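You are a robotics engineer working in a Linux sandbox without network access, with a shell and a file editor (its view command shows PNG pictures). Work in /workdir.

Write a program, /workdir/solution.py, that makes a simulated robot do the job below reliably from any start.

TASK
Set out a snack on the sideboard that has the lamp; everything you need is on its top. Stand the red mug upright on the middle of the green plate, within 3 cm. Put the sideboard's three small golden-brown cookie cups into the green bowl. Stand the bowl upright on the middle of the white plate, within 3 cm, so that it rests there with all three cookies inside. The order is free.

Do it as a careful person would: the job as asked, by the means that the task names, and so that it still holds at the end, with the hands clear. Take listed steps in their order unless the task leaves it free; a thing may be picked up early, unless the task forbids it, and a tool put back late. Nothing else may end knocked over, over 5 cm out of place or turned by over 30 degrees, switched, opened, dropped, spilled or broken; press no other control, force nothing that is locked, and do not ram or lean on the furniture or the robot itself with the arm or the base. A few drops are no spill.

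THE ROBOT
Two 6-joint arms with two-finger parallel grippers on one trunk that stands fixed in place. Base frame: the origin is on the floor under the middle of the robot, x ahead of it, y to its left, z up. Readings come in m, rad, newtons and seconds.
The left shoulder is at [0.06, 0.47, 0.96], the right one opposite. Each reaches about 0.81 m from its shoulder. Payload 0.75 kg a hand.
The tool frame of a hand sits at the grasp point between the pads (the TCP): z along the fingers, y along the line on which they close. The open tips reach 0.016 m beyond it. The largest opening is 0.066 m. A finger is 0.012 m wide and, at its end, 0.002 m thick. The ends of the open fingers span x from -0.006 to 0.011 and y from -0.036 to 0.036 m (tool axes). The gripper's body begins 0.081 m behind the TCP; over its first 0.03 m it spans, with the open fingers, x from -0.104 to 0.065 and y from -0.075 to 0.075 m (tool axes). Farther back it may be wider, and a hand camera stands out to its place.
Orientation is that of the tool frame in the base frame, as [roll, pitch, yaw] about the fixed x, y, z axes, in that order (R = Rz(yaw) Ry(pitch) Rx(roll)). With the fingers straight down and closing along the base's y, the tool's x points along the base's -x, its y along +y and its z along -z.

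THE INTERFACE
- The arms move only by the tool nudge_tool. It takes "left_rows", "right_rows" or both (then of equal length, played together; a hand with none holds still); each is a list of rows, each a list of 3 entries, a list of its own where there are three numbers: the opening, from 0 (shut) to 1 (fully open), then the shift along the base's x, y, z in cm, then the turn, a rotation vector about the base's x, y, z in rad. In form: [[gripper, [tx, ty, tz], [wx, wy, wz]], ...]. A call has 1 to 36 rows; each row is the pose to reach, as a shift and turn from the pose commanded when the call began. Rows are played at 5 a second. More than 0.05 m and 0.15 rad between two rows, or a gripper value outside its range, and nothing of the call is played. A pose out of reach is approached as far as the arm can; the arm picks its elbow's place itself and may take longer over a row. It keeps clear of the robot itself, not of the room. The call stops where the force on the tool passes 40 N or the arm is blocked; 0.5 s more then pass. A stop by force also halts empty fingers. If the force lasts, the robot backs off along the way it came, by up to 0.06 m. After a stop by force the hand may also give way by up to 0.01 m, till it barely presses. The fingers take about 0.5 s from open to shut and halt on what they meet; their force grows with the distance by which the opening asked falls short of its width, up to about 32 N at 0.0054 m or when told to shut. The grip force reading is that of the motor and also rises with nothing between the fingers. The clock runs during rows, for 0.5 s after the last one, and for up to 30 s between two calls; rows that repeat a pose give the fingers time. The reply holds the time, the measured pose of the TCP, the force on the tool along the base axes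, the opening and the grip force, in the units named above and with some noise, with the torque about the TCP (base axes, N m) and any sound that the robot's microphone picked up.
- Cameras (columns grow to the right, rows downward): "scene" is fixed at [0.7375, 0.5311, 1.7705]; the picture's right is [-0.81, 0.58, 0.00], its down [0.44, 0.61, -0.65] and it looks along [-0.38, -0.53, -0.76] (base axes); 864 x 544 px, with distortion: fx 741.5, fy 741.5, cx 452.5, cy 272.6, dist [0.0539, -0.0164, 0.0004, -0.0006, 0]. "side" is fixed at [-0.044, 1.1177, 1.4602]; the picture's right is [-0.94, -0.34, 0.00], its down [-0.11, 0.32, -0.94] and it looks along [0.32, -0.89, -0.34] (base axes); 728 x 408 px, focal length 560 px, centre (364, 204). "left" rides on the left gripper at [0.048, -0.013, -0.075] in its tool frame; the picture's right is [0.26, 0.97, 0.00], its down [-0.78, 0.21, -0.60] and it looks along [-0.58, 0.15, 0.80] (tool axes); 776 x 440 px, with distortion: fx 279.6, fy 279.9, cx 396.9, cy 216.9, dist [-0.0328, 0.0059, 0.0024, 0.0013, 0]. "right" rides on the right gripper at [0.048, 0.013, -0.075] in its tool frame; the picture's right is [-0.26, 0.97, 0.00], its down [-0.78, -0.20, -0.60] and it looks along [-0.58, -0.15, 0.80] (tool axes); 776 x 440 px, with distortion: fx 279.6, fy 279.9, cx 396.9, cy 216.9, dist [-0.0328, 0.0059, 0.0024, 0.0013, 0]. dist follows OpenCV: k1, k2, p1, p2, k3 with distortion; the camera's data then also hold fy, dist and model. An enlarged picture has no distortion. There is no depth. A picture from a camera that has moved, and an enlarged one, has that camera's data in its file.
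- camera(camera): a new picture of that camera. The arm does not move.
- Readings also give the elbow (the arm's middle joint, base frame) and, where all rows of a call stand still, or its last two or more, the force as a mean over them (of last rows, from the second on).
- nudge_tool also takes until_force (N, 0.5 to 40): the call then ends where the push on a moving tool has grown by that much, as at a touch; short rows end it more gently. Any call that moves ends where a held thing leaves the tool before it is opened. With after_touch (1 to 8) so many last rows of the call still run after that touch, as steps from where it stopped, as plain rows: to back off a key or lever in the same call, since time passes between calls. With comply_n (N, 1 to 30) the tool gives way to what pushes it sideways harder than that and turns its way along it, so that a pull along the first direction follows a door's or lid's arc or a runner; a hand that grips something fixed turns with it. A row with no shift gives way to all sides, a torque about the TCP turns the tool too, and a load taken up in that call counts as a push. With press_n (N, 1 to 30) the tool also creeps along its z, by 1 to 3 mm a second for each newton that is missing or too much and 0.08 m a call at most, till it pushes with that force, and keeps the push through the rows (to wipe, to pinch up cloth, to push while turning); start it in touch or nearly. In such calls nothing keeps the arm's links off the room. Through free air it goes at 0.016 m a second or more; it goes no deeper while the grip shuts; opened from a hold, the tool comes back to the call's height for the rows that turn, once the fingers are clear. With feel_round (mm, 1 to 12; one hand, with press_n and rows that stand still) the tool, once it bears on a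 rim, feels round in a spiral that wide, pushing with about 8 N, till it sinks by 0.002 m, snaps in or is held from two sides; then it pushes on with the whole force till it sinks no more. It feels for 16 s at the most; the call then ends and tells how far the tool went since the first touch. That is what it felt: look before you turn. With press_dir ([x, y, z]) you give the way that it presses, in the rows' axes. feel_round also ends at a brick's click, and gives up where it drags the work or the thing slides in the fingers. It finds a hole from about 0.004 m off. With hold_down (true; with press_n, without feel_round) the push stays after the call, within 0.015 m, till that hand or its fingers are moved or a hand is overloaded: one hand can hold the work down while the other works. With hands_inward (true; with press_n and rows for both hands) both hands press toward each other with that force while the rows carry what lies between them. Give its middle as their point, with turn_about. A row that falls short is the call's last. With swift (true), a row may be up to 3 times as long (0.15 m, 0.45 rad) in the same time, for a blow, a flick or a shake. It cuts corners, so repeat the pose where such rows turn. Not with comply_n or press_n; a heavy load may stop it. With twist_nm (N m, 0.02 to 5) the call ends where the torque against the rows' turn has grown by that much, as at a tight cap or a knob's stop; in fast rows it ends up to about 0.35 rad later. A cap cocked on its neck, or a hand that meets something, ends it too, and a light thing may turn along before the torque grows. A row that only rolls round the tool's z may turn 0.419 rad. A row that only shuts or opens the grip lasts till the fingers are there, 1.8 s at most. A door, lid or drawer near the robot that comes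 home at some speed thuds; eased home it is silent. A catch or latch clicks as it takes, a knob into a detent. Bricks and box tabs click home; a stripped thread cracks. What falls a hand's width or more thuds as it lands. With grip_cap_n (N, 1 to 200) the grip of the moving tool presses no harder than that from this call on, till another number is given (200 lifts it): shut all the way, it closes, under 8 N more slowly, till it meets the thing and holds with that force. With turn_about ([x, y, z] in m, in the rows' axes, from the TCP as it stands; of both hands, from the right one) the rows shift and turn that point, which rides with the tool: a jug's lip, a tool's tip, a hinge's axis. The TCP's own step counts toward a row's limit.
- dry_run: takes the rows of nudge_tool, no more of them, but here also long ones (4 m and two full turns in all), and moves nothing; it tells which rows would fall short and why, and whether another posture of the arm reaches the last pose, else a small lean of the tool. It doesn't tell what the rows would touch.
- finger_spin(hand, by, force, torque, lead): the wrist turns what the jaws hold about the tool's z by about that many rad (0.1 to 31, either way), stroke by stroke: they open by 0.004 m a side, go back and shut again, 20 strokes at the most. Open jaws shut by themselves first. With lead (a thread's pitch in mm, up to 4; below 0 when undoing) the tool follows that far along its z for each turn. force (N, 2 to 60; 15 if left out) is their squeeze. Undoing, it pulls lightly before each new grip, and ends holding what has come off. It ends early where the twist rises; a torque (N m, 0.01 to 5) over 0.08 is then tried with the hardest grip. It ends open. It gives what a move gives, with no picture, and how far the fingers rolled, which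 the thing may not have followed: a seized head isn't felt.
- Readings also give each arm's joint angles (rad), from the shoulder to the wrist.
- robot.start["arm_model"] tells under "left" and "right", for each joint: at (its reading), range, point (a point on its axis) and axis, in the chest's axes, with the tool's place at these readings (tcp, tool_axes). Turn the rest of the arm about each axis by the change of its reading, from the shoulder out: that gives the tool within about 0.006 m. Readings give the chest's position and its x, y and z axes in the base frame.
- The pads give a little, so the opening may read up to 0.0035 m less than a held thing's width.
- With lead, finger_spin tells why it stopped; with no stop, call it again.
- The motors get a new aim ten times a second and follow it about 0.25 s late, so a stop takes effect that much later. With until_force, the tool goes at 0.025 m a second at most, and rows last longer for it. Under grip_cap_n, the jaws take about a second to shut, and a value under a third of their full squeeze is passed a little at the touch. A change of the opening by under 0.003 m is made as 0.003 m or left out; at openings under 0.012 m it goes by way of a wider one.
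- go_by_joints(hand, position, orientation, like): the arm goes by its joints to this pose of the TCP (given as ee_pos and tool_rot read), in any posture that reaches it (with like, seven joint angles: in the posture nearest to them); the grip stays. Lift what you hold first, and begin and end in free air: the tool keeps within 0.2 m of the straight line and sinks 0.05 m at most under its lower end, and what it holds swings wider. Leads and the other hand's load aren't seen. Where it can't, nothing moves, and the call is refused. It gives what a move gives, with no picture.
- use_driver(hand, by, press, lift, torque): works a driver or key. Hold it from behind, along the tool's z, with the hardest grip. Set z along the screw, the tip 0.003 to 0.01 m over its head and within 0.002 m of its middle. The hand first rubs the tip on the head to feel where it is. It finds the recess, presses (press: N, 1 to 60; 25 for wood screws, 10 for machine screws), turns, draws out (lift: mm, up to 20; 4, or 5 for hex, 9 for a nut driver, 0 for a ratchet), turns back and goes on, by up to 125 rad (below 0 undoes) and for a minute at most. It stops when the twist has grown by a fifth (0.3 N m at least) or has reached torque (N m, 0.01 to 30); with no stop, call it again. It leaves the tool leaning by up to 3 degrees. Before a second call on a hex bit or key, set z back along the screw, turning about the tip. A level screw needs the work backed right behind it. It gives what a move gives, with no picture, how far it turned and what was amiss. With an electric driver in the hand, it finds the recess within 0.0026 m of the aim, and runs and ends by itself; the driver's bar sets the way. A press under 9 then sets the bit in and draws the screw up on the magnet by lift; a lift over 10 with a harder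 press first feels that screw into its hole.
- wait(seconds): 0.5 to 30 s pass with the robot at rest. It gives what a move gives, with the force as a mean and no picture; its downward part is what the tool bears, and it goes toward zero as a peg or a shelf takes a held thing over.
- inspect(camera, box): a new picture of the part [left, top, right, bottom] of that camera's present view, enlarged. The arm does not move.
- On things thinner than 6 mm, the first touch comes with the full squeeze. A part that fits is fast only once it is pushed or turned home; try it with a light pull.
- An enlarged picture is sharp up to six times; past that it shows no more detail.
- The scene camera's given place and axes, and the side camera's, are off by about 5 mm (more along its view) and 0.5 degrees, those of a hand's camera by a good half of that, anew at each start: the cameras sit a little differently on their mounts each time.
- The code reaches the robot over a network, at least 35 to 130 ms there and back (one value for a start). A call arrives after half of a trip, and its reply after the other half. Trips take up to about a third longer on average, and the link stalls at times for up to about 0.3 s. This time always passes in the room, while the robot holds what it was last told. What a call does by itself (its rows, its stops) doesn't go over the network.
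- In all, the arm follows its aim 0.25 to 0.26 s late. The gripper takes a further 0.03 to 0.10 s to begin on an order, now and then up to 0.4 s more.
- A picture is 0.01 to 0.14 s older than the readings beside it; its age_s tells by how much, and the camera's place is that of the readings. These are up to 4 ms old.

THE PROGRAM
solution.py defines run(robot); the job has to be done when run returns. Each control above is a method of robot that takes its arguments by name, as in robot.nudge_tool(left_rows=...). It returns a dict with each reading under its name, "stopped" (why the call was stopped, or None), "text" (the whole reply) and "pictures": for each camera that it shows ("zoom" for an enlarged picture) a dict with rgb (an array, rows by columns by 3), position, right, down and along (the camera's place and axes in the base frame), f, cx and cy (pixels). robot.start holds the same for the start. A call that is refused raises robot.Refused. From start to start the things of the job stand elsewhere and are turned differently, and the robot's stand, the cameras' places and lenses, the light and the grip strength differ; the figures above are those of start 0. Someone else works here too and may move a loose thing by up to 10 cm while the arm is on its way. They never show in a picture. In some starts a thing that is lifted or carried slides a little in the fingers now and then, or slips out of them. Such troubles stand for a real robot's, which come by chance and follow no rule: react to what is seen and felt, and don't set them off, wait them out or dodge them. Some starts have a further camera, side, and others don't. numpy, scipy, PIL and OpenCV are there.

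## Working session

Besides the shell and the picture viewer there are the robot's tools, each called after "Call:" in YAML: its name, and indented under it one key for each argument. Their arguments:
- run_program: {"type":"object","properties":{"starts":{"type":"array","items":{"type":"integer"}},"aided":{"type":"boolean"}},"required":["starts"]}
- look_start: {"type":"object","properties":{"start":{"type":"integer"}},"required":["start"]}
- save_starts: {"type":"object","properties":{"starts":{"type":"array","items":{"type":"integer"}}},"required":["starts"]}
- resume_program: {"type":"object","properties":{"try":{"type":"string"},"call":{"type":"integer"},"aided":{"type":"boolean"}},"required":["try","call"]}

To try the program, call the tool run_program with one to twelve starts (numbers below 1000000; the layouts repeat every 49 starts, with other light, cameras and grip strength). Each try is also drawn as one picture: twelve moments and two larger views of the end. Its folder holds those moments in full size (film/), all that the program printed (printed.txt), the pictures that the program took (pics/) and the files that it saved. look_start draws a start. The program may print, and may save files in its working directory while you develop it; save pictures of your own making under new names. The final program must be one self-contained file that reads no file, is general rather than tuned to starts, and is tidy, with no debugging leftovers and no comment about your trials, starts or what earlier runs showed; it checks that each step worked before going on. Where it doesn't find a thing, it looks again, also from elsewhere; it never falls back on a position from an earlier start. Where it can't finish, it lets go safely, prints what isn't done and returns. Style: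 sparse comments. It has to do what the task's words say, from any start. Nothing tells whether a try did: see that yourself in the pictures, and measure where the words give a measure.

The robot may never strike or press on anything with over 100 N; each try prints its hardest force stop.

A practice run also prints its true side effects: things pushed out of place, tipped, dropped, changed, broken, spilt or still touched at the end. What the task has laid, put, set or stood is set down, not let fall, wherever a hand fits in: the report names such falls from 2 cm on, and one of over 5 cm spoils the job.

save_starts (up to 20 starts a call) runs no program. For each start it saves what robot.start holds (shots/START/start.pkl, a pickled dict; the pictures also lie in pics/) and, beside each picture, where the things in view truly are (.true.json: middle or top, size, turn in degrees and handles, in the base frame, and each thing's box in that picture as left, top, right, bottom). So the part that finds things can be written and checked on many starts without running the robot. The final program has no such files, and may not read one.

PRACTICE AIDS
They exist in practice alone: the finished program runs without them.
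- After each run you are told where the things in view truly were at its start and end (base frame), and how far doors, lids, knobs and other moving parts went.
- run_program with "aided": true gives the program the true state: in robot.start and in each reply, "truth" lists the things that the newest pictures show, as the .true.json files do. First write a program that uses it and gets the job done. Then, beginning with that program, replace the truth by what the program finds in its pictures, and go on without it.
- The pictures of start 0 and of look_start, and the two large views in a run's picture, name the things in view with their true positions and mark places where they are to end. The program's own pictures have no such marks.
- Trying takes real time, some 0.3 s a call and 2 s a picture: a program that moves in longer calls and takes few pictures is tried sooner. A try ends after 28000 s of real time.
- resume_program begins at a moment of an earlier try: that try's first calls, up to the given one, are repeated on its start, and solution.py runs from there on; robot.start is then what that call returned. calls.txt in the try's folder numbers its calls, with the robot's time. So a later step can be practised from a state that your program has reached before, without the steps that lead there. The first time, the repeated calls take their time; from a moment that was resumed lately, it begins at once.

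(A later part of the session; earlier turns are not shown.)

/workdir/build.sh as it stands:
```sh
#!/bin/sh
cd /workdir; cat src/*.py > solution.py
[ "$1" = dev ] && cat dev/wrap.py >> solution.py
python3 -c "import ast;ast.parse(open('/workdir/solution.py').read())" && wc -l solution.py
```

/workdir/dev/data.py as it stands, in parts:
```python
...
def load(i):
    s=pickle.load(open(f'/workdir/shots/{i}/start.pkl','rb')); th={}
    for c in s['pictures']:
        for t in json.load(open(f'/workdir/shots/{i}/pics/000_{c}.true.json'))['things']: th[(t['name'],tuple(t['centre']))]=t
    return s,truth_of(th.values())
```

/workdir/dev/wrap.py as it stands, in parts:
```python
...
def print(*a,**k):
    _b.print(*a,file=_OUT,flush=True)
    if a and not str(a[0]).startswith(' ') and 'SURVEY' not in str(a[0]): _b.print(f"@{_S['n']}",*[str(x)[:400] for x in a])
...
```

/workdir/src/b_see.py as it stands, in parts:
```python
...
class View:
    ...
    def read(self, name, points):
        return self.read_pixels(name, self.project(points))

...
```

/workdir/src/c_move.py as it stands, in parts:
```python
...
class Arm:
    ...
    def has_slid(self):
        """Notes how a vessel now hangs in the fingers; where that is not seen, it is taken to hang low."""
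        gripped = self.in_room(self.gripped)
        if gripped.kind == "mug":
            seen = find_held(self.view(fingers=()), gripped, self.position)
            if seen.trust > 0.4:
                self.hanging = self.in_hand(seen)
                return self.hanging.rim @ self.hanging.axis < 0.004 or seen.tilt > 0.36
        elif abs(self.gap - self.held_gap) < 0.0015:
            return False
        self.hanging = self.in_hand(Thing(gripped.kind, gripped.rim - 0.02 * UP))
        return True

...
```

```bash
cd /workdir && sed -n '/^  9[0-9] /,$p' runs/022_start82/log.txt | cut -c1-170 | head -150
```

```text
  90 look bowl[368 -46 964] tr0.77 tl0 e[-5 -12 -4]/0 mt0.86
   91 143s l mv[302 -28 948] e[-0 1 -1] F[0 -3 7] g30.0
  92 grip (0, 200) g11.0 f22.9 at[304 -27 946]
      ~93 cookie cup [363 -18 959] tilt 6 d30
      ~93 cereal bowl [372 -34 964] tilt 6 d30
      ~93 cookie cup [367 -62 970] tilt 17 d30
      ~93 cookie cup [403 -34 967] tilt 4 d27
   93 146s l mv[304 -27 984] e[-0 -2 -2] F[1 -3 -13] g9.1
      ~94 cookie cup [362 -14 949] tilt 6 d11
      ~94 cereal bowl [371 -31 954] tilt 7 d10
      ~94 cookie cup [365 -59 960] tilt 17 d11
      ~94 cookie cup [402 -31 957] tilt 5 d10
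   94 148s l mv[304 -28 973] e[-1 3 -1] F[4 -14 0] g9.1
  102 lower [930 7] True at[302 -27 951]
  103 grip (0.42,) g28.1 f0.1 at[302 -27 951]
   104 158s l mv[282 -22 1007] e[1 -2 2] F[1 -0 -9] g28.1
Looking again: the bowl slid in the fingers.
   105 159s l mv[283 -24 1040] e[-1 -0 1] F[-4 19 -7] g28.1
   106 165s l mv[267 313 1090] e[-2 1 9] F[10 -8 6] g28.1
  108 fit bowl[364 -44 968] -> bowl[365 -44 968] tr1.00 tl0 e[-4 -12 -0]/0
  109 fit mug[375 -195 994] -> mug[378 -195 994] tr0.95 tl1 e[-4 -12 0]/0
  110 fit green[596 -196 919] -> green[596 -195 919] tr1.00 tl1 e[-4 -10 0]/0
  111 fit white[604 12 920] -> white[604 10 920] tr1.00 tl1 e[-6 -10 0]/1
111 SURVEY bias[-3 -11] bowl[365 -44 968] tr1.00 tl0 e[-4 -12 -0]/0 | mug[378 -195 994] tr0.95 tl1 e[-4 -12 0]/0 | green[596 -195 919] tr1.00 tl1 e[-4 -10 0]/0 | white[60
   112 172s l mv[323 27 1060] e[3 0 -4] F[-11 20 -11] g66.1
  113 look bowl[370 -39 970] tr0.99 tl0 e[1 -7 2]/0 mt0.86
  113 content 443 filled 3
   114 181s l mv[270 -13 1040] e[-2 -2 1] F[-2 13 -4] g28.9
   115 182s l mv[270 -13 1031] e[0 2 0] F[6 -23 6] g28.9
  116 look bowl[358 -53 973] tr0.95 tl0 e[-11 -21 5]/0 mt0.86
   117 185s l mv[276 -31 995] e[-0 1 2] F[-5 19 -3] g28.9
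  118 look bowl[364 -44 965] tr0.69 tl0 e[-5 -12 -3]/0 mt0.86
   119 187s l mv[282 -22 988] e[0 -1 -1] F[7 -25 3] g28.9
  120 look bowl[363 -44 966] tr0.63 tl0 e[-6 -12 -2]/0 mt0.86
   121 189s l mv[297 -26 950] e[2 2 -3] F[0 -3 7] g28.9
  122 grip (0, 200) g9.9 f22.3 at[300 -25 948]
      ~123 cookie cup [358 -18 962] tilt 6 d33
      ~123 cereal bowl [369 -33 967] tilt 6 d33
      ~123 cookie cup [365 -61 974] tilt 17 d34
      ~123 cookie cup [400 -31 970] tilt 6 d30
   123 192s l mv[300 -25 986] e[-0 -3 1] F[1 -2 -13] g8.4
      ~124 cookie cup [357 -13 949] tilt 6 d14
      ~124 cereal bowl [367 -28 953] tilt 6 d15
      ~124 cookie cup [364 -57 959] tilt 16 d16
      ~124 cookie cup [398 -27 956] tilt 6 d15
   124 193s l mv[300 -28 976] e[-1 4 -3] F[3 -13 0] g8.4
  132 lower [933 7] True at[299 -24 952]
  133 grip (0.42,) g27.7 f0.0 at[299 -23 949]
   134 203s l mv[279 -18 1006] e[3 -3 -1] F[1 -0 -8] g27.7
Looking again: the bowl slid in the fingers.
   135 204s l mv[282 -21 1040] e[-2 -0 1] F[-5 15 -8] g27.7
   136 211s l mv[267 313 1090] e[-3 1 8] F[8 -8 5] g27.7
  138 fit bowl[364 -36 968] -> bowl[365 -36 968] tr1.00 tl1 e[-2 -7 -0]/0
  139 fit mug[380 -190 994] -> mug[380 -190 994] tr0.97 tl1 e[-2 -7 0]/0
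  140 fit green[600 -192 919] -> green[598 -191 919] tr1.00 tl1 e[-2 -6 0]/0
  141 fit white[604 16 920] -> white[606 14 920] tr1.00 tl1 e[-4 -6 0]/1
141 SURVEY bias[-1 -7] bowl[365 -36 968] tr1.00 tl1 e[-2 -7 -0]/0 | mug[380 -190 994] tr0.97 tl1 e[-2 -7 0]/0 | green[598 -191 919] tr1.00 tl1 e[-2 -6 0]/0 | white[606 14
   142 218s l mv[323 33 1060] e[2 1 -4] F[-12 20 -10] g65.7
  143 look bowl[368 -37 970] tr1.00 tl0 e[1 -8 2]/0 mt0.86
  143 content 440 filled 3
   144 226s l mv[269 -11 1040] e[-2 -3 2] F[-5 22 -8] g28.9
   145 228s l mv[269 -11 1032] e[-1 3 -0] F[5 -24 5] g28.9
  146 look bowl[359 -47 973] tr0.97 tl0 e[-8 -18 5]/0 mt0.86
   147 234s l mv[390 51 1040] e[2 -2 -1] F[-16 13 -7] g28.9
   148 235s l mv[390 51 1035] e[-2 1 0] F[19 -17 7] g28.9
  149 look bowl[368 -34 967] tr1.00 tl0 e[1 -5 -1]/0 mt0.86
   150 241s l mv[269 -9 1040] e[-2 -2 1] F[-5 20 -8] g28.9
   151 242s l mv[269 -9 1028] e[0 2 0] F[6 -23 4] g28.9
  152 look bowl[359 -47 973] tr0.95 tl0 e[-8 -18 5]/0 mt0.86
   153 245s l mv[277 -26 995] e[0 1 -4] F[-6 17 -4] g28.9
  154 look bowl[360 -43 968] tr0.66 tl0 e[-7 -14 -0]/0 mt0.86
   155 247s l mv[295 -25 952] e[2 2 -2] F[-0 -3 7] g28.9
  156 grip (0, 200) g9.5 f23.4 at[296 -23 950]
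      ~157 cookie cup [358 -17 966] tilt 4 d38
      ~157 cereal bowl [369 -32 971] tilt 4 d37
      ~157 cookie cup [367 -60 977] tilt 16 d37
      ~157 cookie cup [400 -29 975] tilt 8 d35
   157 250s l mv[296 -23 988] e[1 -6 5] F[0 -3 -11] g8.7
      ~158 cookie cup [388 -1 960] tilt 5 d34
      ~158 cereal bowl [398 -16 964] tilt 5 d34
      ~158 cookie cup [395 -45 969] tilt 14 d18
      ~158 cookie cup [429 -16 967] tilt 9 d33
   158 251s l mv[329 -12 988] e[-1 2 -2] F[10 -27 -0] g8.7
      ~159 cookie cup [422 4 965] tilt 5 d21
      ~159 cereal bowl [431 -12 970] tilt 5 d34
      ~159 cookie cup [426 -40 975] tilt 15 d25
      ~159 cookie cup [462 -13 973] tilt 8 d34
   159 252s l mv[362 -1 989] e[1 1 2] F[-1 1 -9] g8.7
      ~160 cookie cup [453 13 962] tilt 5 d30
      ~160 cereal bowl [461 -4 967] tilt 5 d31
      ~160 cookie cup [454 -32 973] tilt 15 d21
      ~160 cookie cup [492 -7 971] tilt 8 d31
   160 254s l mv[395 9 988] e[-0 2 1] F[-13 19 -8] g8.7
      ~161 cookie cup [485 17 960] tilt 5 d27
      ~161 cereal bowl [492 0 965] tilt 5 d31
      ~161 cookie cup [483 -27 971] tilt 16 d22
      ~161 cookie cup [523 -4 968] tilt 8 d31
   161 255s l mv[428 20 987] e[-0 0 -2] F[-14 19 -7] g8.7
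      ~162 cookie cup [520 23 963] tilt 5 d28
      ~162 cereal bowl [526 5 968] tilt 5 d34
      ~162 cookie cup [515 -21 974] tilt 16 d20
      ~162 cookie cup [556 -2 971] tilt 9 d33
   162 256s l mv[461 30 988] e[4 -0 1] F[-14 15 -8] g8.7
      ~163 cookie cup [549 32 962] tilt 5 d30
      ~163 cereal bowl [554 14 967] tilt 5 d29
      ~163 cookie cup [541 -12 974] tilt 17 d18
      ~163 cookie cup [583 6 971] tilt 8 d28
   163 258s l mv[494 41 988] e[1 2 -1] F[-20 19 -8] g8.7
      ~164 cookie cup [580 36 965] tilt 3 d31
      ~164 cereal bowl [584 18 972] tilt 3 d31
      ~164 cookie cup [569 -6 979] tilt 20 d20
      ~164 cookie cup [612 8 977] tilt 6 d30
   164 259s l mv[527 52 987] e[-0 -0 -0] F[-21 17 -9] g8.7
      ~165 cookie cup [611 44 964] tilt 5 d32
      ~165 cereal bowl [613 27 971] tilt 5 d30
      ~165 cookie cup [596 4 978] tilt 23 d17
      ~165 cookie cup [640 15 979] tilt 5 d29
   165 260s l mv[560 62 985] e[-2 2 -5] F[-7 5 -1] g8.7
  166 fit bowl[602 19 1009] -> bowl[610 20 1009] tr0.90 tl5 e[-3 -6 4]/5
  166 fit white[606 14 920] -> white[607 14 920] tr1.00 tl2 e[-3 -6 0]/1
  held guess foot[610 12 941] used foot[612 18 936] plate[607 14 920]
      ~167 cookie cup [607 38 954] tilt 5 d12
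      ~167 cereal bowl [609 20 961] tilt 5 d12
      ~167 cookie cup [592 -3 968] tilt 22 d12
      ~167 cookie cup [636 8 968] tilt 5 d13
   167 262s l mv[554 60 969] e[1 -2 2] F[-18 15 -8] g8.7
      ~168 cookie cup [605 39 938] tilt 4 d16
      ~168 cereal bowl [607 21 945] tilt 4 d16
      ~168 cookie cup [590 -2 952] tilt 22 d16
      ~168 cookie cup [634 9 952] tilt 5 d16
   168 263s l mv[555 58 958] e[-2 0 -2] F[3 -2 4] g8.7
  172 lower [930 7] True at[556 56 952]
      ~173 cookie cup [637 2 947] tilt 3 d7
  173 grip (0.42,) g27.7 f0.0 at[555 57 949]
   174 270s l mv[535 74 1002] e[-0 -1 -1] F[19 -16 1] g27.7
  handle [0 0 0]
   175 271s l mv[534 73 1040] e[0 0 2] F[-18 15 -7] g65.7
   176 276s l mv[520 86 1060] e[2 -1 6] F[12 -10 0] g65.7
  177 look bowl[609 14 977] tr0.99 tl0 e[1 -6 2]/1 mt0.86
  177 content 424 filled 3
   178 282s l mv[267 313 1090] e[-4 1 6] F[9 -8 5] g65.7
  180 fit bowl[609 14 974] -> bowl[606 14 974] tr0.99 tl1 e[-2 -6 -1]/1
  181 fit mug[380 -190 994] -> mug[381 -191 994] tr0.94 tl1 e[-1 -8 0]/0
  182 fit green[600 -192 919] -> green[600 -191 919] tr1.00 tl1 e[-0 -6 0]/0
  183 fit white[608 12 920] -> white[608 14 920] tr1.00 tl1 e[-2 -6 0]/1
183 SURVEY bias[1 -7] bowl[606 14 974] tr0.99 tl1 e[-2 -6 -1]/1 | mug[381 -191 994] tr0.94 tl1 e[-1 -8 0]/0 | green[600 -191 919] tr1.00 tl1 e[-0 -6 0]/0 | white[608 14 9
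   184 288s r mv[331 -186 1056] e[-1 -1 -4] F[2 0 6] g28.9
  185 look mug[382 -181 993] tr0.90 tl0 e[0 2 -1]/0 mt0.82 handle[-0 -100] v0.34
   186 290s r mv[346 -163 1017] e[0 -0 -3] F[1 -1 5] g28.9
  187 look mug[384 -181 992] tr0.88 tl0 e[2 2 -2]/0 mt0.82 handle[-0 -100] v0.54
```

View /workdir/runs/022_start82/film.png

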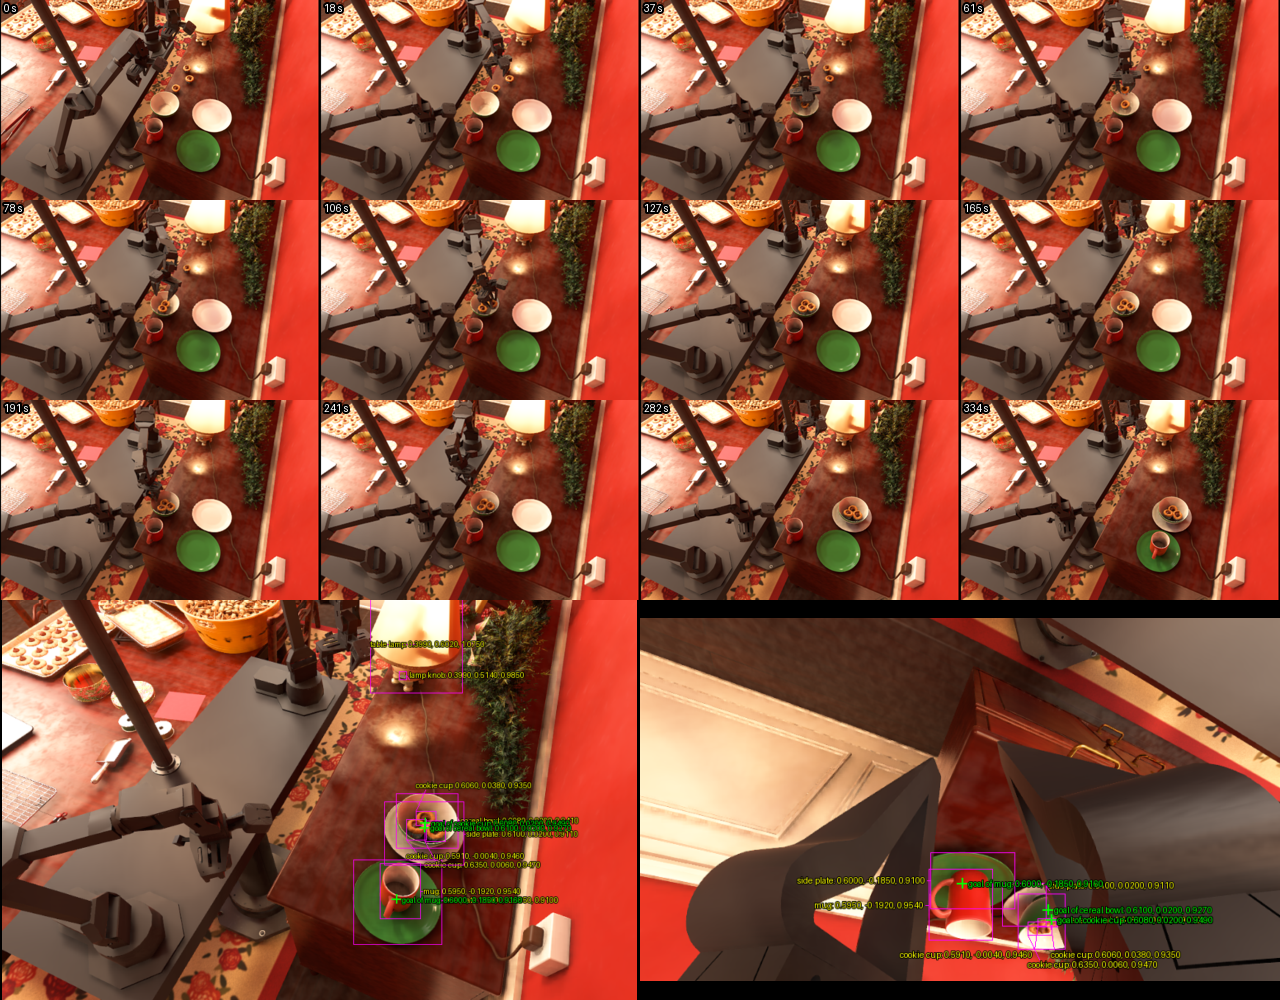

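```bash
cd /workdir && cat > dev/t50.py <<'E'
import glob,gzip,pickle,numpy as np,re
for d in sorted(glob.glob('runs/0[12]*_start*')):
    if int(d[5:8])<13: continue
    try: L=pickle.load(gzip.open(d+'/log.pkl.gz'))
    except Exception: continue
    for i,(n,name,kw,r) in enumerate(L):
        if name=='took' and r['kind']=='bowl':
            g0=[x for x in L[:i] if x[1]=='nudge_tool'][-1][3]
            def bowl(r):
                b=[t for t in r.get('truth',[]) if t['name']=='cereal bowl']
                return b[0] if b else None
            b0=bowl(g0); out=[]
            for x in L[i:]:
                if x[1]!='nudge_tool' or 'left_rows' not in x[2]: continue
                if x[2]['left_rows'][0][0]>0: break
                b=bowl(x[3])
                if b is None or b0 is None: continue
                rel=(b['centre'][2]-x[3]['left_ee_pos'][2])-(b0['centre'][2]-g0['left_ee_pos'][2])
                out.append((x[3]['left_finger_gap']*1000,rel*1000,b['tilt']))
            o=np.array(out)
            if len(o)<2: continue
            print(d[5:],f"g0 {g0['left_finger_gap']*1000:.1f} lift {o[0,0]:.1f} rel{o[0,1]:.0f} t{o[0,2]:.0f} | later g {o[1:,0].min():.1f}..{o[1:,0].max():.1f} rel{o[:,1].min():.0f} t{o[:,2].max():.0f}", '***' if abs(o[:,0]-g0['left_finger_gap']*1000).max()>1.4 else '')
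E
python3 dev/t50.py
```

```text
013_start13 g0 9.8 lift 9.8 rel1 t1 | later g 9.8..9.8 rel-1 t2 
013_start15 g0 9.5 lift 9.5 rel-0 t2 | later g 9.5..9.5 rel-0 t5 
013_start17 g0 9.0 lift 9.0 rel-1 t2 | later g 9.0..9.0 rel-6 t3 
013_start28 g0 9.0 lift 9.0 rel0 t3 | later g 9.0..9.1 rel0 t10 
013_start29 g0 9.4 lift 9.1 rel0 t1 | later g 9.1..9.1 rel-3 t2 
013_start30 g0 10.1 lift 9.9 rel-1 t2 | later g 9.9..9.9 rel-1 t10 
013_start31 g0 9.8 lift 9.8 rel1 t1 | later g 9.7..9.8 rel1 t4 
013_start32 g0 10.0 lift 10.0 rel0 t1 | later g 10.0..10.0 rel0 t3 
013_start33 g0 9.9 lift 9.6 rel-3 t3 | later g 9.6..9.6 rel-3 t11 
013_start34 g0 9.0 lift 9.0 rel1 t1 | later g 8.6..9.0 rel-1 t2 
013_start35 g0 10.3 lift 9.9 rel-2 t1 | later g 9.7..9.9 rel-2 t3 
013_start36 g0 9.2 lift 9.2 rel0 t3 | later g 8.8..13.2 rel-13 t16 ***
014_start37 g0 9.9 lift 9.7 rel-2 t2 | later g 9.7..9.8 rel-2 t4 
014_start38 g0 9.9 lift 9.6 rel1 t3 | later g 9.6..9.9 rel-1 t4 
014_start39 g0 9.8 lift 9.8 rel-1 t4 | later g 9.8..9.8 rel-1 t6 
014_start49 g0 8.6 lift 8.6 rel-1 t1 | later g 8.6..8.6 rel-1 t10 
014_start50 g0 9.2 lift 8.8 rel-2 t2 | later g 8.8..8.8 rel-2 t11 
014_start51 g0 9.8 lift 9.8 rel-1 t1 | later g 9.7..9.9 rel-1 t3 
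014_start52 g0 9.5 lift 9.5 rel-1 t1 | later g 9.5..9.5 rel-1 t4 
014_start53 g0 9.2 lift 9.2 rel0 t4 | later g 9.2..9.2 rel0 t12 
014_start54 g0 9.1 lift 9.1 rel1 t4 | later g 9.1..9.1 rel-6 t4 
014_start55 g0 9.9 lift 9.9 rel0 t1 | later g 9.7..9.9 rel-2 t3 
014_start56 g0 9.4 lift 9.1 rel-2 t2 | later g 9.1..9.1 rel-2 t3 
014_start57 g0 10.1 lift 9.9 rel2 t3 | later g 9.3..10.1 rel2 t8 
015_start58 g0 11.0 lift 10.9 rel-1 t1 | later g 10.8..10.9 rel-1 t8 
015_start59 g0 10.3 lift 9.7 rel-3 t3 | later g 9.7..9.7 rel-3 t5 
015_start60 g0 8.4 lift 8.4 rel0 t0 | later g 8.4..8.4 rel-3 t2 
015_start61 g0 9.2 lift 9.2 rel1 t2 | later g 9.2..9.2 rel-1 t4 
015_start62 g0 9.1 lift 9.1 rel0 t1 | later g 9.0..9.1 rel-1 t3 
015_start63 g0 9.1 lift 8.6 rel-4 t4 | later g 8.6..8.6 rel-4 t4 
015_start64 g0 10.1 lift 18.6 rel-29 t23 | later g 9.9..10.4 rel-29 t23 ***
015_start64 g0 9.8 lift 9.8 rel-0 t3 | later g 9.8..9.8 rel-0 t4 
015_start65 g0 10.2 lift 10.2 rel1 t3 | later g 9.9..10.2 rel1 t11 
015_start66 g0 9.8 lift 9.8 rel0 t2 | later g 9.6..9.8 rel-5 t3 
015_start67 g0 10.2 lift 10.2 rel0 t3 | later g 9.9..10.2 rel0 t10 
015_start68 g0 8.7 lift 8.4 rel-1 t1 | later g 8.4..8.7 rel-1 t2 
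015_start69 g0 9.6 lift 10.0 rel-1 t6 | later g 9.6..10.0 rel-1 t12 
016_start15 g0 8.8 lift 8.8 rel0 t5 | later g 8.8..9.2 rel0 t7 
016_start36 g0 9.7 lift 9.7 rel0 t1 | later g 9.7..9.7 rel0 t12 
016_start63 g0 9.1 lift 9.1 rel0 t2 | later g 9.1..9.1 rel0 t4 
016_start66 g0 9.0 lift 9.0 rel-0 t3 | later g 9.0..9.0 rel-5 t3 
018_start70 g0 9.1 lift 9.1 rel1 t6 | later g 9.1..9.1 rel1 t7 
018_start71 g0 9.5 lift 9.8 rel0 t1 | later g 9.5..9.8 rel0 t10 
018_start72 g0 10.3 lift 18.2 rel-31 t23 | later g 10.0..10.3 rel-31 t23 ***
018_start72 g0 10.6 lift 10.3 rel-2 t1 | later g 10.3..10.4 rel-2 t2 
018_start73 g0 10.3 lift 10.3 rel-0 t1 | later g 10.3..10.3 rel-0 t2 
018_start74 g0 9.5 lift 9.5 rel-0 t1 | later g 9.1..9.5 rel-2 t9 
018_start75 g0 9.9 lift 9.9 rel-0 t1 | later g 9.9..9.9 rel-0 t4 
018_start76 g0 10.1 lift 10.1 rel1 t1 | later g 10.1..10.1 rel1 t4 
018_start77 g0 8.8 lift 8.8 rel-1 t3 | later g 8.8..8.8 rel-1 t10 
018_start78 g0 10.0 lift 10.0 rel-0 t1 | later g 9.8..10.0 rel-3 t2 
018_start79 g0 9.4 lift 9.4 rel-1 t1 | later g 9.4..9.4 rel-1 t10 
018_start80 g0 10.0 lift 9.2 rel-4 t5 | later g 9.2..9.2 rel-4 t5 
018_start81 g0 9.9 lift 9.8 rel1 t1 | later g 9.7..9.9 rel1 t4 
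019_start15 g0 10.9 lift 10.9 rel-1 t2 | later g 10.9..10.9 rel-1 t3 
019_start63 g0 9.6 lift 9.4 rel-1 t2 | later g 9.4..9.6 rel-1 t3 
019_start66 g0 9.8 lift 18.4 rel-35 t22 | later g 4.3..9.3 rel-35 t22 ***
019_start66 g0 9.3 lift 9.3 rel0 t0 | later g 9.3..9.3 rel-5 t2 
019_start70 g0 8.8 lift 8.8 rel1 t3 | later g 8.6..8.8 rel0 t5 
019_start76 g0 9.7 lift 9.7 rel0 t2 | later g 9.7..9.7 rel-1 t3 
019_start79 g0 8.9 lift 8.9 rel-1 t5 | later g 8.9..8.9 rel-1 t11 
022_start29 g0 10.4 lift 10.4 rel-0 t1 | later g 10.1..10.4 rel-3 t3 
022_start36 g0 9.9 lift 9.9 rel1 t1 | later g 9.7..9.9 rel1 t12 
022_start5 g0 9.0 lift 9.0 rel1 t2 | later g 9.0..9.0 rel-1 t4 
022_start64 g0 9.6 lift 9.6 rel1 t5 | later g 9.4..9.6 rel1 t7 
022_start65 g0 10.2 lift 10.2 rel1 t2 | later g 9.9..10.2 rel0 t11 
022_start70 g0 8.8 lift 8.8 rel1 t7 | later g 8.8..8.8 rel1 t7 
022_start72 g0 8.6 lift 8.4 rel-3 t2 | later g 8.3..8.5 rel-3 t2 
022_start78 g0 9.6 lift 9.6 rel1 t1 | later g 9.6..9.6 rel-3 t1 
022_start79 g0 9.1 lift 9.1 rel0 t2 | later g 9.1..9.1 rel0 t11 
022_start82 g0 11.0 lift 9.1 rel-6 t6 | later g 9.1..9.1 rel-7 t7 ***
022_start82 g0 9.9 lift 8.4 rel-6 t6 | later g 8.4..8.7 rel-6 t6 ***
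022_start82 g0 9.5 lift 8.7 rel-6 t4 | later g 8.7..8.7 rel-7 t6 
022_start83 g0 8.7 lift 8.7 rel0 t1 | later g 8.7..8.7 rel-1 t2 
022_start84 g0 9.9 lift 9.9 rel1 t1 | later g 9.7..9.9 rel-0 t4 
```

```bash
cd /workdir && python3 - <<'E'
p='src/c_move.py'; s=open(p).read()
a="        elif abs(self.gap - self.held_gap) < 0.0015:\n"
assert a in s
s=s.replace(a,"        elif 0.75 * self.held_gap < self.gap < self.held_gap + 0.0015:\n")
open(p,'w').write(s)
E
./build.sh dev
cat > dev/score.py <<'E'
import glob,gzip,pickle,numpy as np,sys
for pre in sys.argv[1:]:
  for d in sorted(glob.glob(f'runs/{pre}_start*'),key=lambda d:int(d.split('start')[1])):
    try: L=pickle.load(gzip.open(d+'/log.pkl.gz'))
    except Exception: print(d,'no log'); continue
    T=[x[3]['truth'] for x in L if isinstance(x[3],dict) and x[3].get('truth')]
    def last(name):
        for t in T[::-1]:
            o=[x for x in t if x['name']==name]
            if len(o)>= {'side plate':2,'cookie cup':3}.get(name,1): return o
    pl=[np.array(p['centre']) for p in last('side plate')]
    out=[]
    for name in ('mug','cereal bowl'):
        t=last(name)[0]; c=np.array(t['centre']); e=min(np.linalg.norm((c-p)[:2]) for p in pl)
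        s=f"{name} {e*1000:.0f} t{t['tilt']}"
        if name=='mug' and t.get('handles'):
            h=np.array(t['handles'][0])-c; h[2]=0; c=c-0.019*h/np.linalg.norm(h)
            s+=f" axis {min(np.linalg.norm((c-p)[:2]) for p in pl)*1000:.0f}"
        out.append(s)
    b=np.array(last('cereal bowl')[0]['centre'])
    out.append('cookies '+' '.join(f"{np.linalg.norm((np.array(c['centre'])-b)[:2])*1000:.0f}/{(c['centre'][2]-b[2])*1000:.0f}" for c in last('cookie cup')))
    print(d[5:],' | '.join(out))
E
python3 dev/score.py 022
```

```text
1203 solution.py
022_start5 mug 11 t0 axis 8 | cereal bowl 5 t1 | cookies 31/5 18/-5 32/6
022_start29 mug 14 t0 axis 17 | cereal bowl 4 t1 | cookies 29/5 17/-5 31/6
022_start36 mug 9 t0 axis 10 | cereal bowl 13 t1 | cookies 18/-6 27/4 32/8
022_start64 mug 13 t0 axis 10 | cereal bowl 3 t1 | cookies 17/-6 30/6 30/6
022_start65 mug 11 t0 axis 9 | cereal bowl 10 t1 | cookies 27/0 19/-4 31/7
022_start70 mug 10 t0 axis 9 | cereal bowl 10 t1 | cookies 24/-3 21/-3 29/5
022_start72 mug 11 t0 axis 8 | cereal bowl 3 t1 | cookies 19/-4 28/3 33/8
022_start78 mug 6 t0 axis 15 | cereal bowl 3 t1 | cookies 30/5 18/-5 32/8
022_start79 mug 10 t0 axis 14 | cereal bowl 3 t1 | cookies 18/-6 29/6 30/6
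022_start82 mug 9 t0 axis 13 | cereal bowl 2 t1 | cookies 18/-6 29/5 30/6
022_start83 mug 13 t0 axis 7 | cereal bowl 2 t1 | cookies 29/5 18/-5 31/8
022_start84 mug 11 t0 axis 9 | cereal bowl 11 t1 | cookies 19/-6 30/6 31/6
```

Call:
run_program:
  starts: [85,86,87,88,98,99,100,101,102,103,104,105]
  aided: true

```text
start 85: the program ran to its end; ended at 221 s after 155 calls; force stops 0; side effects: none; picture: runs/023_start85/film.png
truly, at the start (base frame, m): mug middle [0.345, -0.165, 0.947], turned -90.0 degrees; side plate middle [0.6, -0.185, 0.91], turned -90.0 degrees; cookie cup middle [0.396, 0.125, 0.92], turned -90.0 degrees; cereal bowl middle [0.43, 0.0, 0.934], turned -90.0 degrees; cookie cup middle [0.469, 0.181, 0.921], turned 174.0 degrees; cookie cup middle [0.339, 0.293, 0.92], turned -172.0 degrees; side plate middle [0.61, 0.02, 0.911], turned -90.0 degrees; lamp knob middle [0.399, 0.514, 0.985], turned to 90.0 degrees (shut 0.0, open 90.0)
truly, at the end (base frame, m): mug middle [0.594, -0.197, 0.954], turned -104.0 degrees; side plate middle [0.6, -0.185, 0.91], turned -90.0 degrees; cookie cup middle [0.608, 0.039, 0.935], turned -125.0 degrees; cereal bowl middle [0.603, 0.021, 0.941], turned -119.0 degrees; cookie cup middle [0.593, -0.005, 0.943], turned 86.0 degrees; cookie cup middle [0.636, 0.009, 0.951], turned -156.0 degrees; side plate middle [0.61, 0.02, 0.911], turned -90.0 degrees; lamp knob middle [0.399, 0.514, 0.985], turned to 90.0 degrees (shut 0.0, open 90.0); table lamp middle [0.399, 0.602, 1.075], turned -90.0 degrees
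truly, parts that move: lamp knob turns from 0 (shut) to 90 (open) degrees: 90 at the start, 90 to 90 on the way, 90 at the end; right sideboard drawer slides from 0 (shut) to 340 (open) mm: 0 at the start, 0 to 0 on the way, 0 at the end; wide sideboard drawer slides from 0 (shut) to 340 (open) mm: 0 at the start, 0 to 0 on the way, 0 at the end
@155 END 155 calls 219s real 348

start 86: the program ran to its end; ended at 217 s after 160 calls; force stops 0; side effects: none; picture: runs/023_start86/film.png
truly, at the start (base frame, m): mug middle [0.298, -0.191, 0.947], turned -90.0 degrees; side plate middle [0.55, -0.135, 0.91], turned -90.0 degrees; cookie cup middle [0.287, 0.171, 0.92], turned -171.0 degrees; cereal bowl middle [0.357, 0.019, 0.934], turned -174.0 degrees; cookie cup middle [0.384, 0.24, 0.921], turned 48.0 degrees; cookie cup middle [0.326, 0.322, 0.92], turned -47.0 degrees; side plate middle [0.56, 0.07, 0.911], turned -90.0 degrees; table lamp cord middle [0.597, 0.178, 0.913]
truly, at the end (base frame, m): mug middle [0.546, -0.142, 0.954], turned -80.0 degrees; side plate middle [0.55, -0.135, 0.91], turned -90.0 degrees; cookie cup middle [0.561, 0.092, 0.935], turned 166.0 degrees; cereal bowl middle [0.555, 0.075, 0.941], turned 165.0 degrees; cookie cup middle [0.539, 0.052, 0.945], turned -44.0 degrees; cookie cup middle [0.584, 0.057, 0.95], turned -40.0 degrees; side plate middle [0.559, 0.07, 0.911], turned -90.0 degrees; lamp knob middle [0.349, 0.564, 0.985], turned to 90.0 degrees (shut 0.0, open 90.0); table lamp middle [0.349, 0.652, 1.075], turned -90.0 degrees
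truly, parts that move: lamp knob turns from 0 (shut) to 90 (open) degrees: 90 at the start, 90 to 90 on the way, 90 at the end; right sideboard drawer slides from 0 (shut) to 340 (open) mm: 0 at the start, 0 to 0 on the way, 0 at the end
@160 END 160 calls 214s real 340

start 87: the program ran to its end; ended at 300 s after 200 calls; force stops 0; side effects: none; picture: runs/023_start87/film.png
truly, at the start (base frame, m): mug middle [0.311, -0.095, 0.947], turned -90.0 degrees; side plate middle [0.55, -0.035, 0.91], turned -90.0 degrees; cookie cup middle [0.291, 0.271, 0.92], turned 163.0 degrees; cereal bowl middle [0.349, 0.133, 0.934], turned -93.0 degrees; cookie cup middle [0.392, 0.375, 0.921], turned -100.0 degrees; cookie cup middle [0.317, 0.445, 0.92], turned -79.0 degrees; side plate middle [0.56, 0.17, 0.911], turned -90.0 degrees; table lamp cord middle [0.597, 0.278, 0.913]; lamp knob middle [0.349, 0.664, 0.985], turned to 90.0 degrees (shut 0.0, open 90.0)
truly, at the end (base frame, m): mug middle [0.542, -0.038, 0.954], turned -104.0 degrees; side plate middle [0.55, -0.035, 0.91], turned -90.0 degrees; cookie cup middle [0.559, 0.188, 0.935], turned 124.0 degrees; cereal bowl middle [0.557, 0.17, 0.941], turned -119.0 degrees; cookie cup middle [0.548, 0.145, 0.945], turned 153.0 degrees; cookie cup middle [0.59, 0.161, 0.95], turned -85.0 degrees; side plate middle [0.56, 0.17, 0.911], turned -90.0 degrees; lamp knob middle [0.349, 0.664, 0.985], turned to 90.0 degrees (shut 0.0, open 90.0); table lamp cord middle [0.597, 0.278, 0.913]; right sideboard drawer middle [0.472, 0.116, 0.761], slid to 0.0 (shut 0.0, open 0.34)
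truly, parts that move: lamp knob turns from 0 (shut) to 90 (open) degrees: 90 at the start, 90 to 90 on the way, 90 at the end; right sideboard drawer slides from 0 (shut) to 340 (open) mm: 0 at the start, 0 to 0 on the way, 0 at the end; wide sideboard drawer slides from 0 (shut) to 340 (open) mm: 0 at the start, 0 to 0 on the way, 0 at the end
@129 Looking again: something is in the way of the right hand.
@141 Looking again: something is in the way of the right hand.
@153 Looking again: something is in the way of the right hand.
@200 END 200 calls 297s real 464

start 88: the program ran to its end; ended at 208 s after 148 calls; force stops 0; side effects: none; picture: runs/023_start88/film.png
truly, at the start (base frame, m): mug middle [0.397, -0.195, 0.947], turned -90.0 degrees; side plate middle [0.55, -0.135, 0.91], turned -90.0 degrees; cookie cup middle [0.331, 0.18, 0.92], turned 148.0 degrees; cereal bowl middle [0.347, 0.034, 0.934], turned -102.0 degrees; cookie cup middle [0.415, 0.248, 0.921], turned 81.0 degrees; cookie cup middle [0.323, 0.258, 0.92], turned -114.0 degrees; side plate middle [0.56, 0.07, 0.911], turned -90.0 degrees; table lamp cord middle [0.597, 0.178, 0.913]
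truly, at the end (base frame, m): mug middle [0.551, -0.144, 0.954], turned -91.0 degrees; side plate middle [0.55, -0.135, 0.91], turned -90.0 degrees; cookie cup middle [0.542, 0.06, 0.935], turned -177.0 degrees; cereal bowl middle [0.56, 0.061, 0.941], turned -58.0 degrees; cookie cup middle [0.585, 0.072, 0.946], turned 133.0 degrees; cookie cup middle [0.568, 0.028, 0.95], turned -149.0 degrees; side plate middle [0.56, 0.07, 0.911], turned -90.0 degrees; lamp knob middle [0.349, 0.564, 0.985], turned to 90.0 degrees (shut 0.0, open 90.0); table lamp middle [0.349, 0.652, 1.075], turned -90.0 degrees; table lamp cord middle [0.597, 0.178, 0.913]
truly, parts that move: lamp knob turns from 0 (shut) to 90 (open) degrees: 90 at the start, 90 to 90 on the way, 90 at the end; right sideboard drawer slides from 0 (shut) to 340 (open) mm: 0 at the start, 0 to 0 on the way, 0 at the end
@148 END 148 calls 205s real 329

start 98: the program ran to its end; ended at 222 s after 148 calls; force stops 0; side effects: none; picture: runs/023_start98/film.png
truly, at the start (base frame, m): mug middle [0.392, -0.149, 0.947], turned -90.0 degrees; side plate middle [0.6, -0.185, 0.91], turned -90.0 degrees; cookie cup middle [0.39, 0.133, 0.92], turned -96.0 degrees; cereal bowl middle [0.394, 0.005, 0.934], turned -174.0 degrees; cookie cup middle [0.337, 0.199, 0.921], turned 177.0 degrees; cookie cup middle [0.391, 0.293, 0.92], turned 118.0 degrees; side plate middle [0.61, 0.02, 0.911], turned -90.0 degrees
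truly, at the end (base frame, m): mug middle [0.596, -0.184, 0.954], turned -68.0 degrees; side plate middle [0.6, -0.185, 0.91], turned -90.0 degrees; cookie cup middle [0.601, 0.047, 0.937], turned -139.0 degrees; cereal bowl middle [0.598, 0.026, 0.941], turned 154.0 degrees; cookie cup middle [0.594, 0.003, 0.937], turned 91.0 degrees; cookie cup middle [0.629, 0.012, 0.95], turned 116.0 degrees; side plate middle [0.61, 0.02, 0.911], turned -90.0 degrees; table lamp middle [0.399, 0.602, 1.075], turned -90.0 degrees
truly, parts that move: right sideboard drawer slides from 0 (shut) to 340 (open) mm: 0 at the start, 0 to 0 on the way, 0 at the end; wide sideboard drawer slides from 0 (shut) to 340 (open) mm: 0 at the start, 0 to 0 on the way, 0 at the end; lamp knob turns from 0 (shut) to 90 (open) degrees: 90 at the start, 90 to 90 on the way, 90 at the end
@148 END 148 calls 218s real 340

start 99: the program ran to its end; ended at 337 s after 247 calls; force stops 0; side effects: none; picture: runs/023_start99/film.png
truly, at the start (base frame, m): mug middle [0.396, -0.159, 0.947], turned -90.0 degrees; side plate middle [0.6, -0.185, 0.91], turned -90.0 degrees; cookie cup middle [0.394, 0.133, 0.92], turned -102.0 degrees; cereal bowl middle [0.43, 0.0, 0.934], turned -90.0 degrees; cookie cup middle [0.465, 0.121, 0.921], turned -96.0 degrees; cookie cup middle [0.387, 0.225, 0.92], turned -163.0 degrees; side plate middle [0.61, 0.02, 0.911], turned -90.0 degrees; table lamp cord middle [0.647, 0.128, 0.913]
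truly, at the end (base frame, m): mug middle [0.609, -0.202, 0.954], turned -66.0 degrees; side plate middle [0.6, -0.185, 0.91], turned -90.0 degrees; cookie cup middle [0.629, 0.048, 0.941], turned -27.0 degrees; cereal bowl middle [0.61, 0.025, 0.941], turned -36.0 degrees; cookie cup middle [0.591, 0.023, 0.936], turned 47.0 degrees; cookie cup middle [0.633, 0.006, 0.941], turned -166.0 degrees; side plate middle [0.61, 0.019, 0.911], turned -91.0 degrees; table lamp middle [0.399, 0.602, 1.075], turned -90.0 degrees
truly, parts that move: lamp knob turns from 0 (shut) to 90 (open) degrees: 90 at the start, 90 to 90 on the way, 90 at the end; right sideboard drawer slides from 0 (shut) to 340 (open) mm: 0 at the start, 0 to 0 on the way, 0 at the end; wide sideboard drawer slides from 0 (shut) to 340 (open) mm: 0 at the start, 0 to 0 on the way, 0 at the end
@101 Looking again: the bowl slid in the fingers.
@247 Not done: the three cookies in the bowl.
@247 END 247 calls 334s real 510

start 100: the program ran to its end; ended at 206 s after 149 calls; force stops 0; side effects: none; picture: runs/023_start100/film.png
truly, at the start (base frame, m): mug middle [0.351, -0.195, 0.947], turned -90.0 degrees; side plate middle [0.551, -0.153, 0.91], turned 89.0 degrees; cookie cup middle [0.292, 0.172, 0.92], turned 138.0 degrees; cereal bowl middle [0.353, 0.041, 0.934], turned 92.0 degrees; cookie cup middle [0.401, 0.197, 0.921], turned -79.0 degrees; cookie cup middle [0.328, 0.359, 0.92], turned 36.0 degrees; side plate middle [0.56, 0.07, 0.911], turned -90.0 degrees; table lamp cord middle [0.597, 0.178, 0.913]; lamp knob middle [0.349, 0.564, 0.985], turned to 90.0 degrees (shut 0.0, open 90.0)
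truly, at the end (base frame, m): mug middle [0.549, -0.16, 0.954], turned -89.0 degrees; side plate middle [0.551, -0.153, 0.91], turned 89.0 degrees; cookie cup middle [0.546, 0.065, 0.935], turned -164.0 degrees; cereal bowl middle [0.563, 0.07, 0.941], turned 152.0 degrees; cookie cup middle [0.581, 0.09, 0.946], turned 17.0 degrees; cookie cup middle [0.582, 0.043, 0.949], turned -2.0 degrees; side plate middle [0.56, 0.07, 0.911], turned -90.0 degrees; lamp knob middle [0.349, 0.564, 0.985], turned to 90.0 degrees (shut 0.0, open 90.0); table lamp middle [0.349, 0.652, 1.075], turned -90.0 degrees
truly, parts that move: lamp knob turns from 0 (shut) to 90 (open) degrees: 90 at the start, 90 to 90 on the way, 90 at the end; right sideboard drawer slides from 0 (shut) to 340 (open) mm: 0 at the start, 0 to 0 on the way, 0 at the end
@149 END 149 calls 203s real 320

start 101: the program ran to its end; ended at 227 s after 152 calls; force stops 0; side effects: none; picture: runs/023_start101/film.png
truly, at the start (base frame, m): mug middle [0.376, -0.187, 0.947], turned -90.0 degrees; side plate middle [0.55, -0.135, 0.91], turned -90.0 degrees; cookie cup middle [0.342, 0.184, 0.92], turned -77.0 degrees; cereal bowl middle [0.335, 0.013, 0.934], turned 61.0 degrees; cookie cup middle [0.39, 0.288, 0.921], turned 36.0 degrees; cookie cup middle [0.346, 0.377, 0.92], turned 26.0 degrees; side plate middle [0.56, 0.07, 0.911], turned -90.0 degrees; table lamp cord middle [0.597, 0.178, 0.913]; lamp knob middle [0.349, 0.564, 0.985], turned to 90.0 degrees (shut 0.0, open 90.0)
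truly, at the end (base frame, m): mug middle [0.545, -0.142, 0.954], turned -102.0 degrees; side plate middle [0.55, -0.135, 0.91], turned -90.0 degrees; cookie cup middle [0.559, 0.086, 0.935], turned -123.0 degrees; cereal bowl middle [0.558, 0.069, 0.941], turned 36.0 degrees; cookie cup middle [0.537, 0.048, 0.947], turned -46.0 degrees; cookie cup middle [0.585, 0.052, 0.948], turned 2.0 degrees; side plate middle [0.559, 0.07, 0.911], turned -90.0 degrees; lamp knob middle [0.349, 0.564, 0.985], turned to 90.0 degrees (shut 0.0, open 90.0); table lamp middle [0.349, 0.652, 1.075], turned -90.0 degrees; table lamp cord middle [0.597, 0.178, 0.913]
truly, parts that move: lamp knob turns from 0 (shut) to 90 (open) degrees: 90 at the start, 90 to 90 on the way, 90 at the end; right sideboard drawer slides from 0 (shut) to 340 (open) mm: 0 at the start, 0 to 0 on the way, 0 at the end; wide sideboard drawer slides from 0 (shut) to 340 (open) mm: 0 at the start, 0 to 0 on the way, 0 at the end
@152 END 152 calls 223s real 348

start 102: the program ran to its end; ended at 221 s after 154 calls; force stops 0; side effects: none; picture: runs/023_start102/film.png
truly, at the start (base frame, m): mug middle [0.388, -0.242, 0.947], turned -90.0 degrees; side plate middle [0.6, -0.185, 0.91], turned -90.0 degrees; cookie cup middle [0.354, 0.127, 0.92], turned -32.0 degrees; cereal bowl middle [0.389, -0.004, 0.934], turned -179.0 degrees; cookie cup middle [0.464, 0.163, 0.921], turned -104.0 degrees; cookie cup middle [0.396, 0.333, 0.92], turned 71.0 degrees; side plate middle [0.61, 0.02, 0.911], turned -90.0 degrees; lamp knob middle [0.399, 0.514, 0.985], turned to 90.0 degrees (shut 0.0, open 90.0)
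truly, at the end (base frame, m): mug middle [0.599, -0.193, 0.954], turned -99.0 degrees; side plate middle [0.6, -0.185, 0.91], turned -90.0 degrees; cookie cup middle [0.588, 0.012, 0.936], turned 10.0 degrees; cereal bowl middle [0.605, 0.018, 0.941], turned -131.0 degrees; cookie cup middle [0.629, 0.033, 0.944], turned -50.0 degrees; cookie cup middle [0.622, -0.011, 0.95], turned 44.0 degrees; side plate middle [0.61, 0.02, 0.911], turned -90.0 degrees; lamp knob middle [0.399, 0.514, 0.985], turned to 90.0 degrees (shut 0.0, open 90.0); table lamp middle [0.399, 0.602, 1.075], turned -90.0 degrees
truly, parts that move: lamp knob turns from 0 (shut) to 90 (open) degrees: 90 at the start, 90 to 90 on the way, 90 at the end; right sideboard drawer slides from 0 (shut) to 340 (open) mm: 0 at the start, 0 to 0 on the way, 0 at the end; wide sideboard drawer slides from 0 (shut) to 340 (open) mm: 0 at the start, 0 to 0 on the way, 0 at the end
@154 END 154 calls 218s real 327

start 103: the program ran to its end; ended at 209 s after 150 calls; force stops 0; side effects: none; picture: runs/023_start103/film.png
truly, at the start (base frame, m): mug middle [0.324, -0.122, 0.947], turned -90.0 degrees; side plate middle [0.51, -0.148, 0.91], turned -178.0 degrees; cookie cup middle [0.308, 0.179, 0.92], turned -16.0 degrees; cereal bowl middle [0.38, 0.05, 0.934], turned -90.0 degrees; cookie cup middle [0.401, 0.176, 0.921], turned 58.0 degrees; cookie cup middle [0.343, 0.359, 0.92], turned 61.0 degrees; side plate middle [0.56, 0.07, 0.911], turned -90.0 degrees; table lamp cord middle [0.597, 0.178, 0.913]; lamp knob middle [0.349, 0.564, 0.985], turned to 90.0 degrees (shut 0.0, open 90.0)
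truly, at the end (base frame, m): mug middle [0.505, -0.156, 0.954], turned -111.0 degrees; side plate middle [0.51, -0.148, 0.91], turned -178.0 degrees; cookie cup middle [0.545, 0.046, 0.945], turned -92.0 degrees; cereal bowl middle [0.56, 0.07, 0.941], turned -121.0 degrees; cookie cup middle [0.559, 0.089, 0.937], turned 29.0 degrees; cookie cup middle [0.588, 0.057, 0.947], turned 56.0 degrees; side plate middle [0.56, 0.07, 0.911], turned -90.0 degrees; table lamp middle [0.349, 0.652, 1.075], turned -90.0 degrees; table lamp cord middle [0.597, 0.178, 0.913]
truly, parts that move: lamp knob turns from 0 (shut) to 90 (open) degrees: 90 at the start, 90 to 90 on the way, 90 at the end; right sideboard drawer slides from 0 (shut) to 340 (open) mm: 0 at the start, 0 to 0 on the way, 0 at the end; wide sideboard drawer slides from 0 (shut) to 340 (open) mm: 0 at the start, 0 to 0 on the way, 0 at the end
@150 END 150 calls 205s real 322

start 104: the program ran to its end; ended at 218 s after 153 calls; force stops 0; side effects: none; picture: runs/023_start104/film.png
truly, at the start (base frame, m): mug middle [0.382, -0.18, 0.947], turned -90.0 degrees; side plate middle [0.6, -0.135, 0.91], turned -90.0 degrees; cookie cup middle [0.351, 0.177, 0.92], turned 91.0 degrees; cereal bowl middle [0.386, 0.034, 0.934], turned 92.0 degrees; cookie cup middle [0.426, 0.164, 0.921], turned -180.0 degrees; cookie cup middle [0.367, 0.274, 0.92], turned -17.0 degrees; side plate middle [0.61, 0.07, 0.911], turned -90.0 degrees; table lamp cord middle [0.647, 0.178, 0.913]; lamp knob middle [0.399, 0.564, 0.985], turned to 90.0 degrees (shut 0.0, open 90.0)
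truly, at the end (base frame, m): mug middle [0.599, -0.146, 0.954], turned -91.0 degrees; side plate middle [0.6, -0.135, 0.91], turned -90.0 degrees; cookie cup middle [0.633, 0.048, 0.944], turned 98.0 degrees; cereal bowl middle [0.608, 0.064, 0.941], turned 157.0 degrees; cookie cup middle [0.589, 0.064, 0.936], turned -37.0 degrees; cookie cup middle [0.622, 0.092, 0.948], turned 83.0 degrees; side plate middle [0.61, 0.07, 0.911], turned -90.0 degrees; lamp knob middle [0.399, 0.564, 0.985], turned to 90.0 degrees (shut 0.0, open 90.0); table lamp middle [0.399, 0.652, 1.075], turned -90.0 degrees; table lamp cord middle [0.647, 0.178, 0.913]
truly, parts that move: lamp knob turns from 0 (shut) to 90 (open) degrees: 90 at the start, 90 to 90 on the way, 90 at the end; right sideboard drawer slides from 0 (shut) to 340 (open) mm: 0 at the start, 0 to 0 on the way, 0 at the end; wide sideboard drawer slides from 0 (shut) to 340 (open) mm: 0 at the start, 0 to 0 on the way, 0 at the end
@153 END 153 calls 215s real 349

start 105: the program ran to its end; ended at 217 s after 166 calls; force stops 0; side effects: none; picture: runs/023_start105/film.png
truly, at the start (base frame, m): mug middle [0.395, -0.172, 0.947], turned -90.0 degrees; side plate middle [0.55, -0.135, 0.91], turned -90.0 degrees; cookie cup middle [0.301, 0.174, 0.92], turned 14.0 degrees; cereal bowl middle [0.38, 0.05, 0.934], turned -90.0 degrees; cookie cup middle [0.394, 0.168, 0.921], turned -75.0 degrees; cookie cup middle [0.308, 0.266, 0.92], turned 111.0 degrees; side plate middle [0.56, 0.07, 0.911], turned -90.0 degrees; table lamp cord middle [0.597, 0.178, 0.913]; lamp knob middle [0.349, 0.564, 0.985], turned to 90.0 degrees (shut 0.0, open 90.0)
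truly, at the end (base frame, m): mug middle [0.55, -0.142, 0.954], turned -96.0 degrees; side plate middle [0.55, -0.135, 0.91], turned -90.0 degrees; cookie cup middle [0.577, 0.093, 0.946], turned 113.0 degrees; cereal bowl middle [0.558, 0.071, 0.941], turned -30.0 degrees; cookie cup middle [0.54, 0.067, 0.937], turned 22.0 degrees; cookie cup middle [0.578, 0.047, 0.947], turned 108.0 degrees; side plate middle [0.559, 0.07, 0.911], turned -89.0 degrees; table lamp middle [0.349, 0.652, 1.075], turned -90.0 degrees; table lamp cord middle [0.597, 0.178, 0.913]
truly, parts that move: lamp knob turns from 0 (shut) to 90 (open) degrees: 90 at the start, 90 to 90 on the way, 90 at the end; right sideboard drawer slides from 0 (shut) to 340 (open) mm: 0 at the start, 0 to 0 on the way, 0 at the end; wide sideboard drawer slides from 0 (shut) to 340 (open) mm: 0 at the start, 0 to 0 on the way, 0 at the end
@37 Looking again: the cookie is not where it was.
@166 END 166 calls 214s real 358
```

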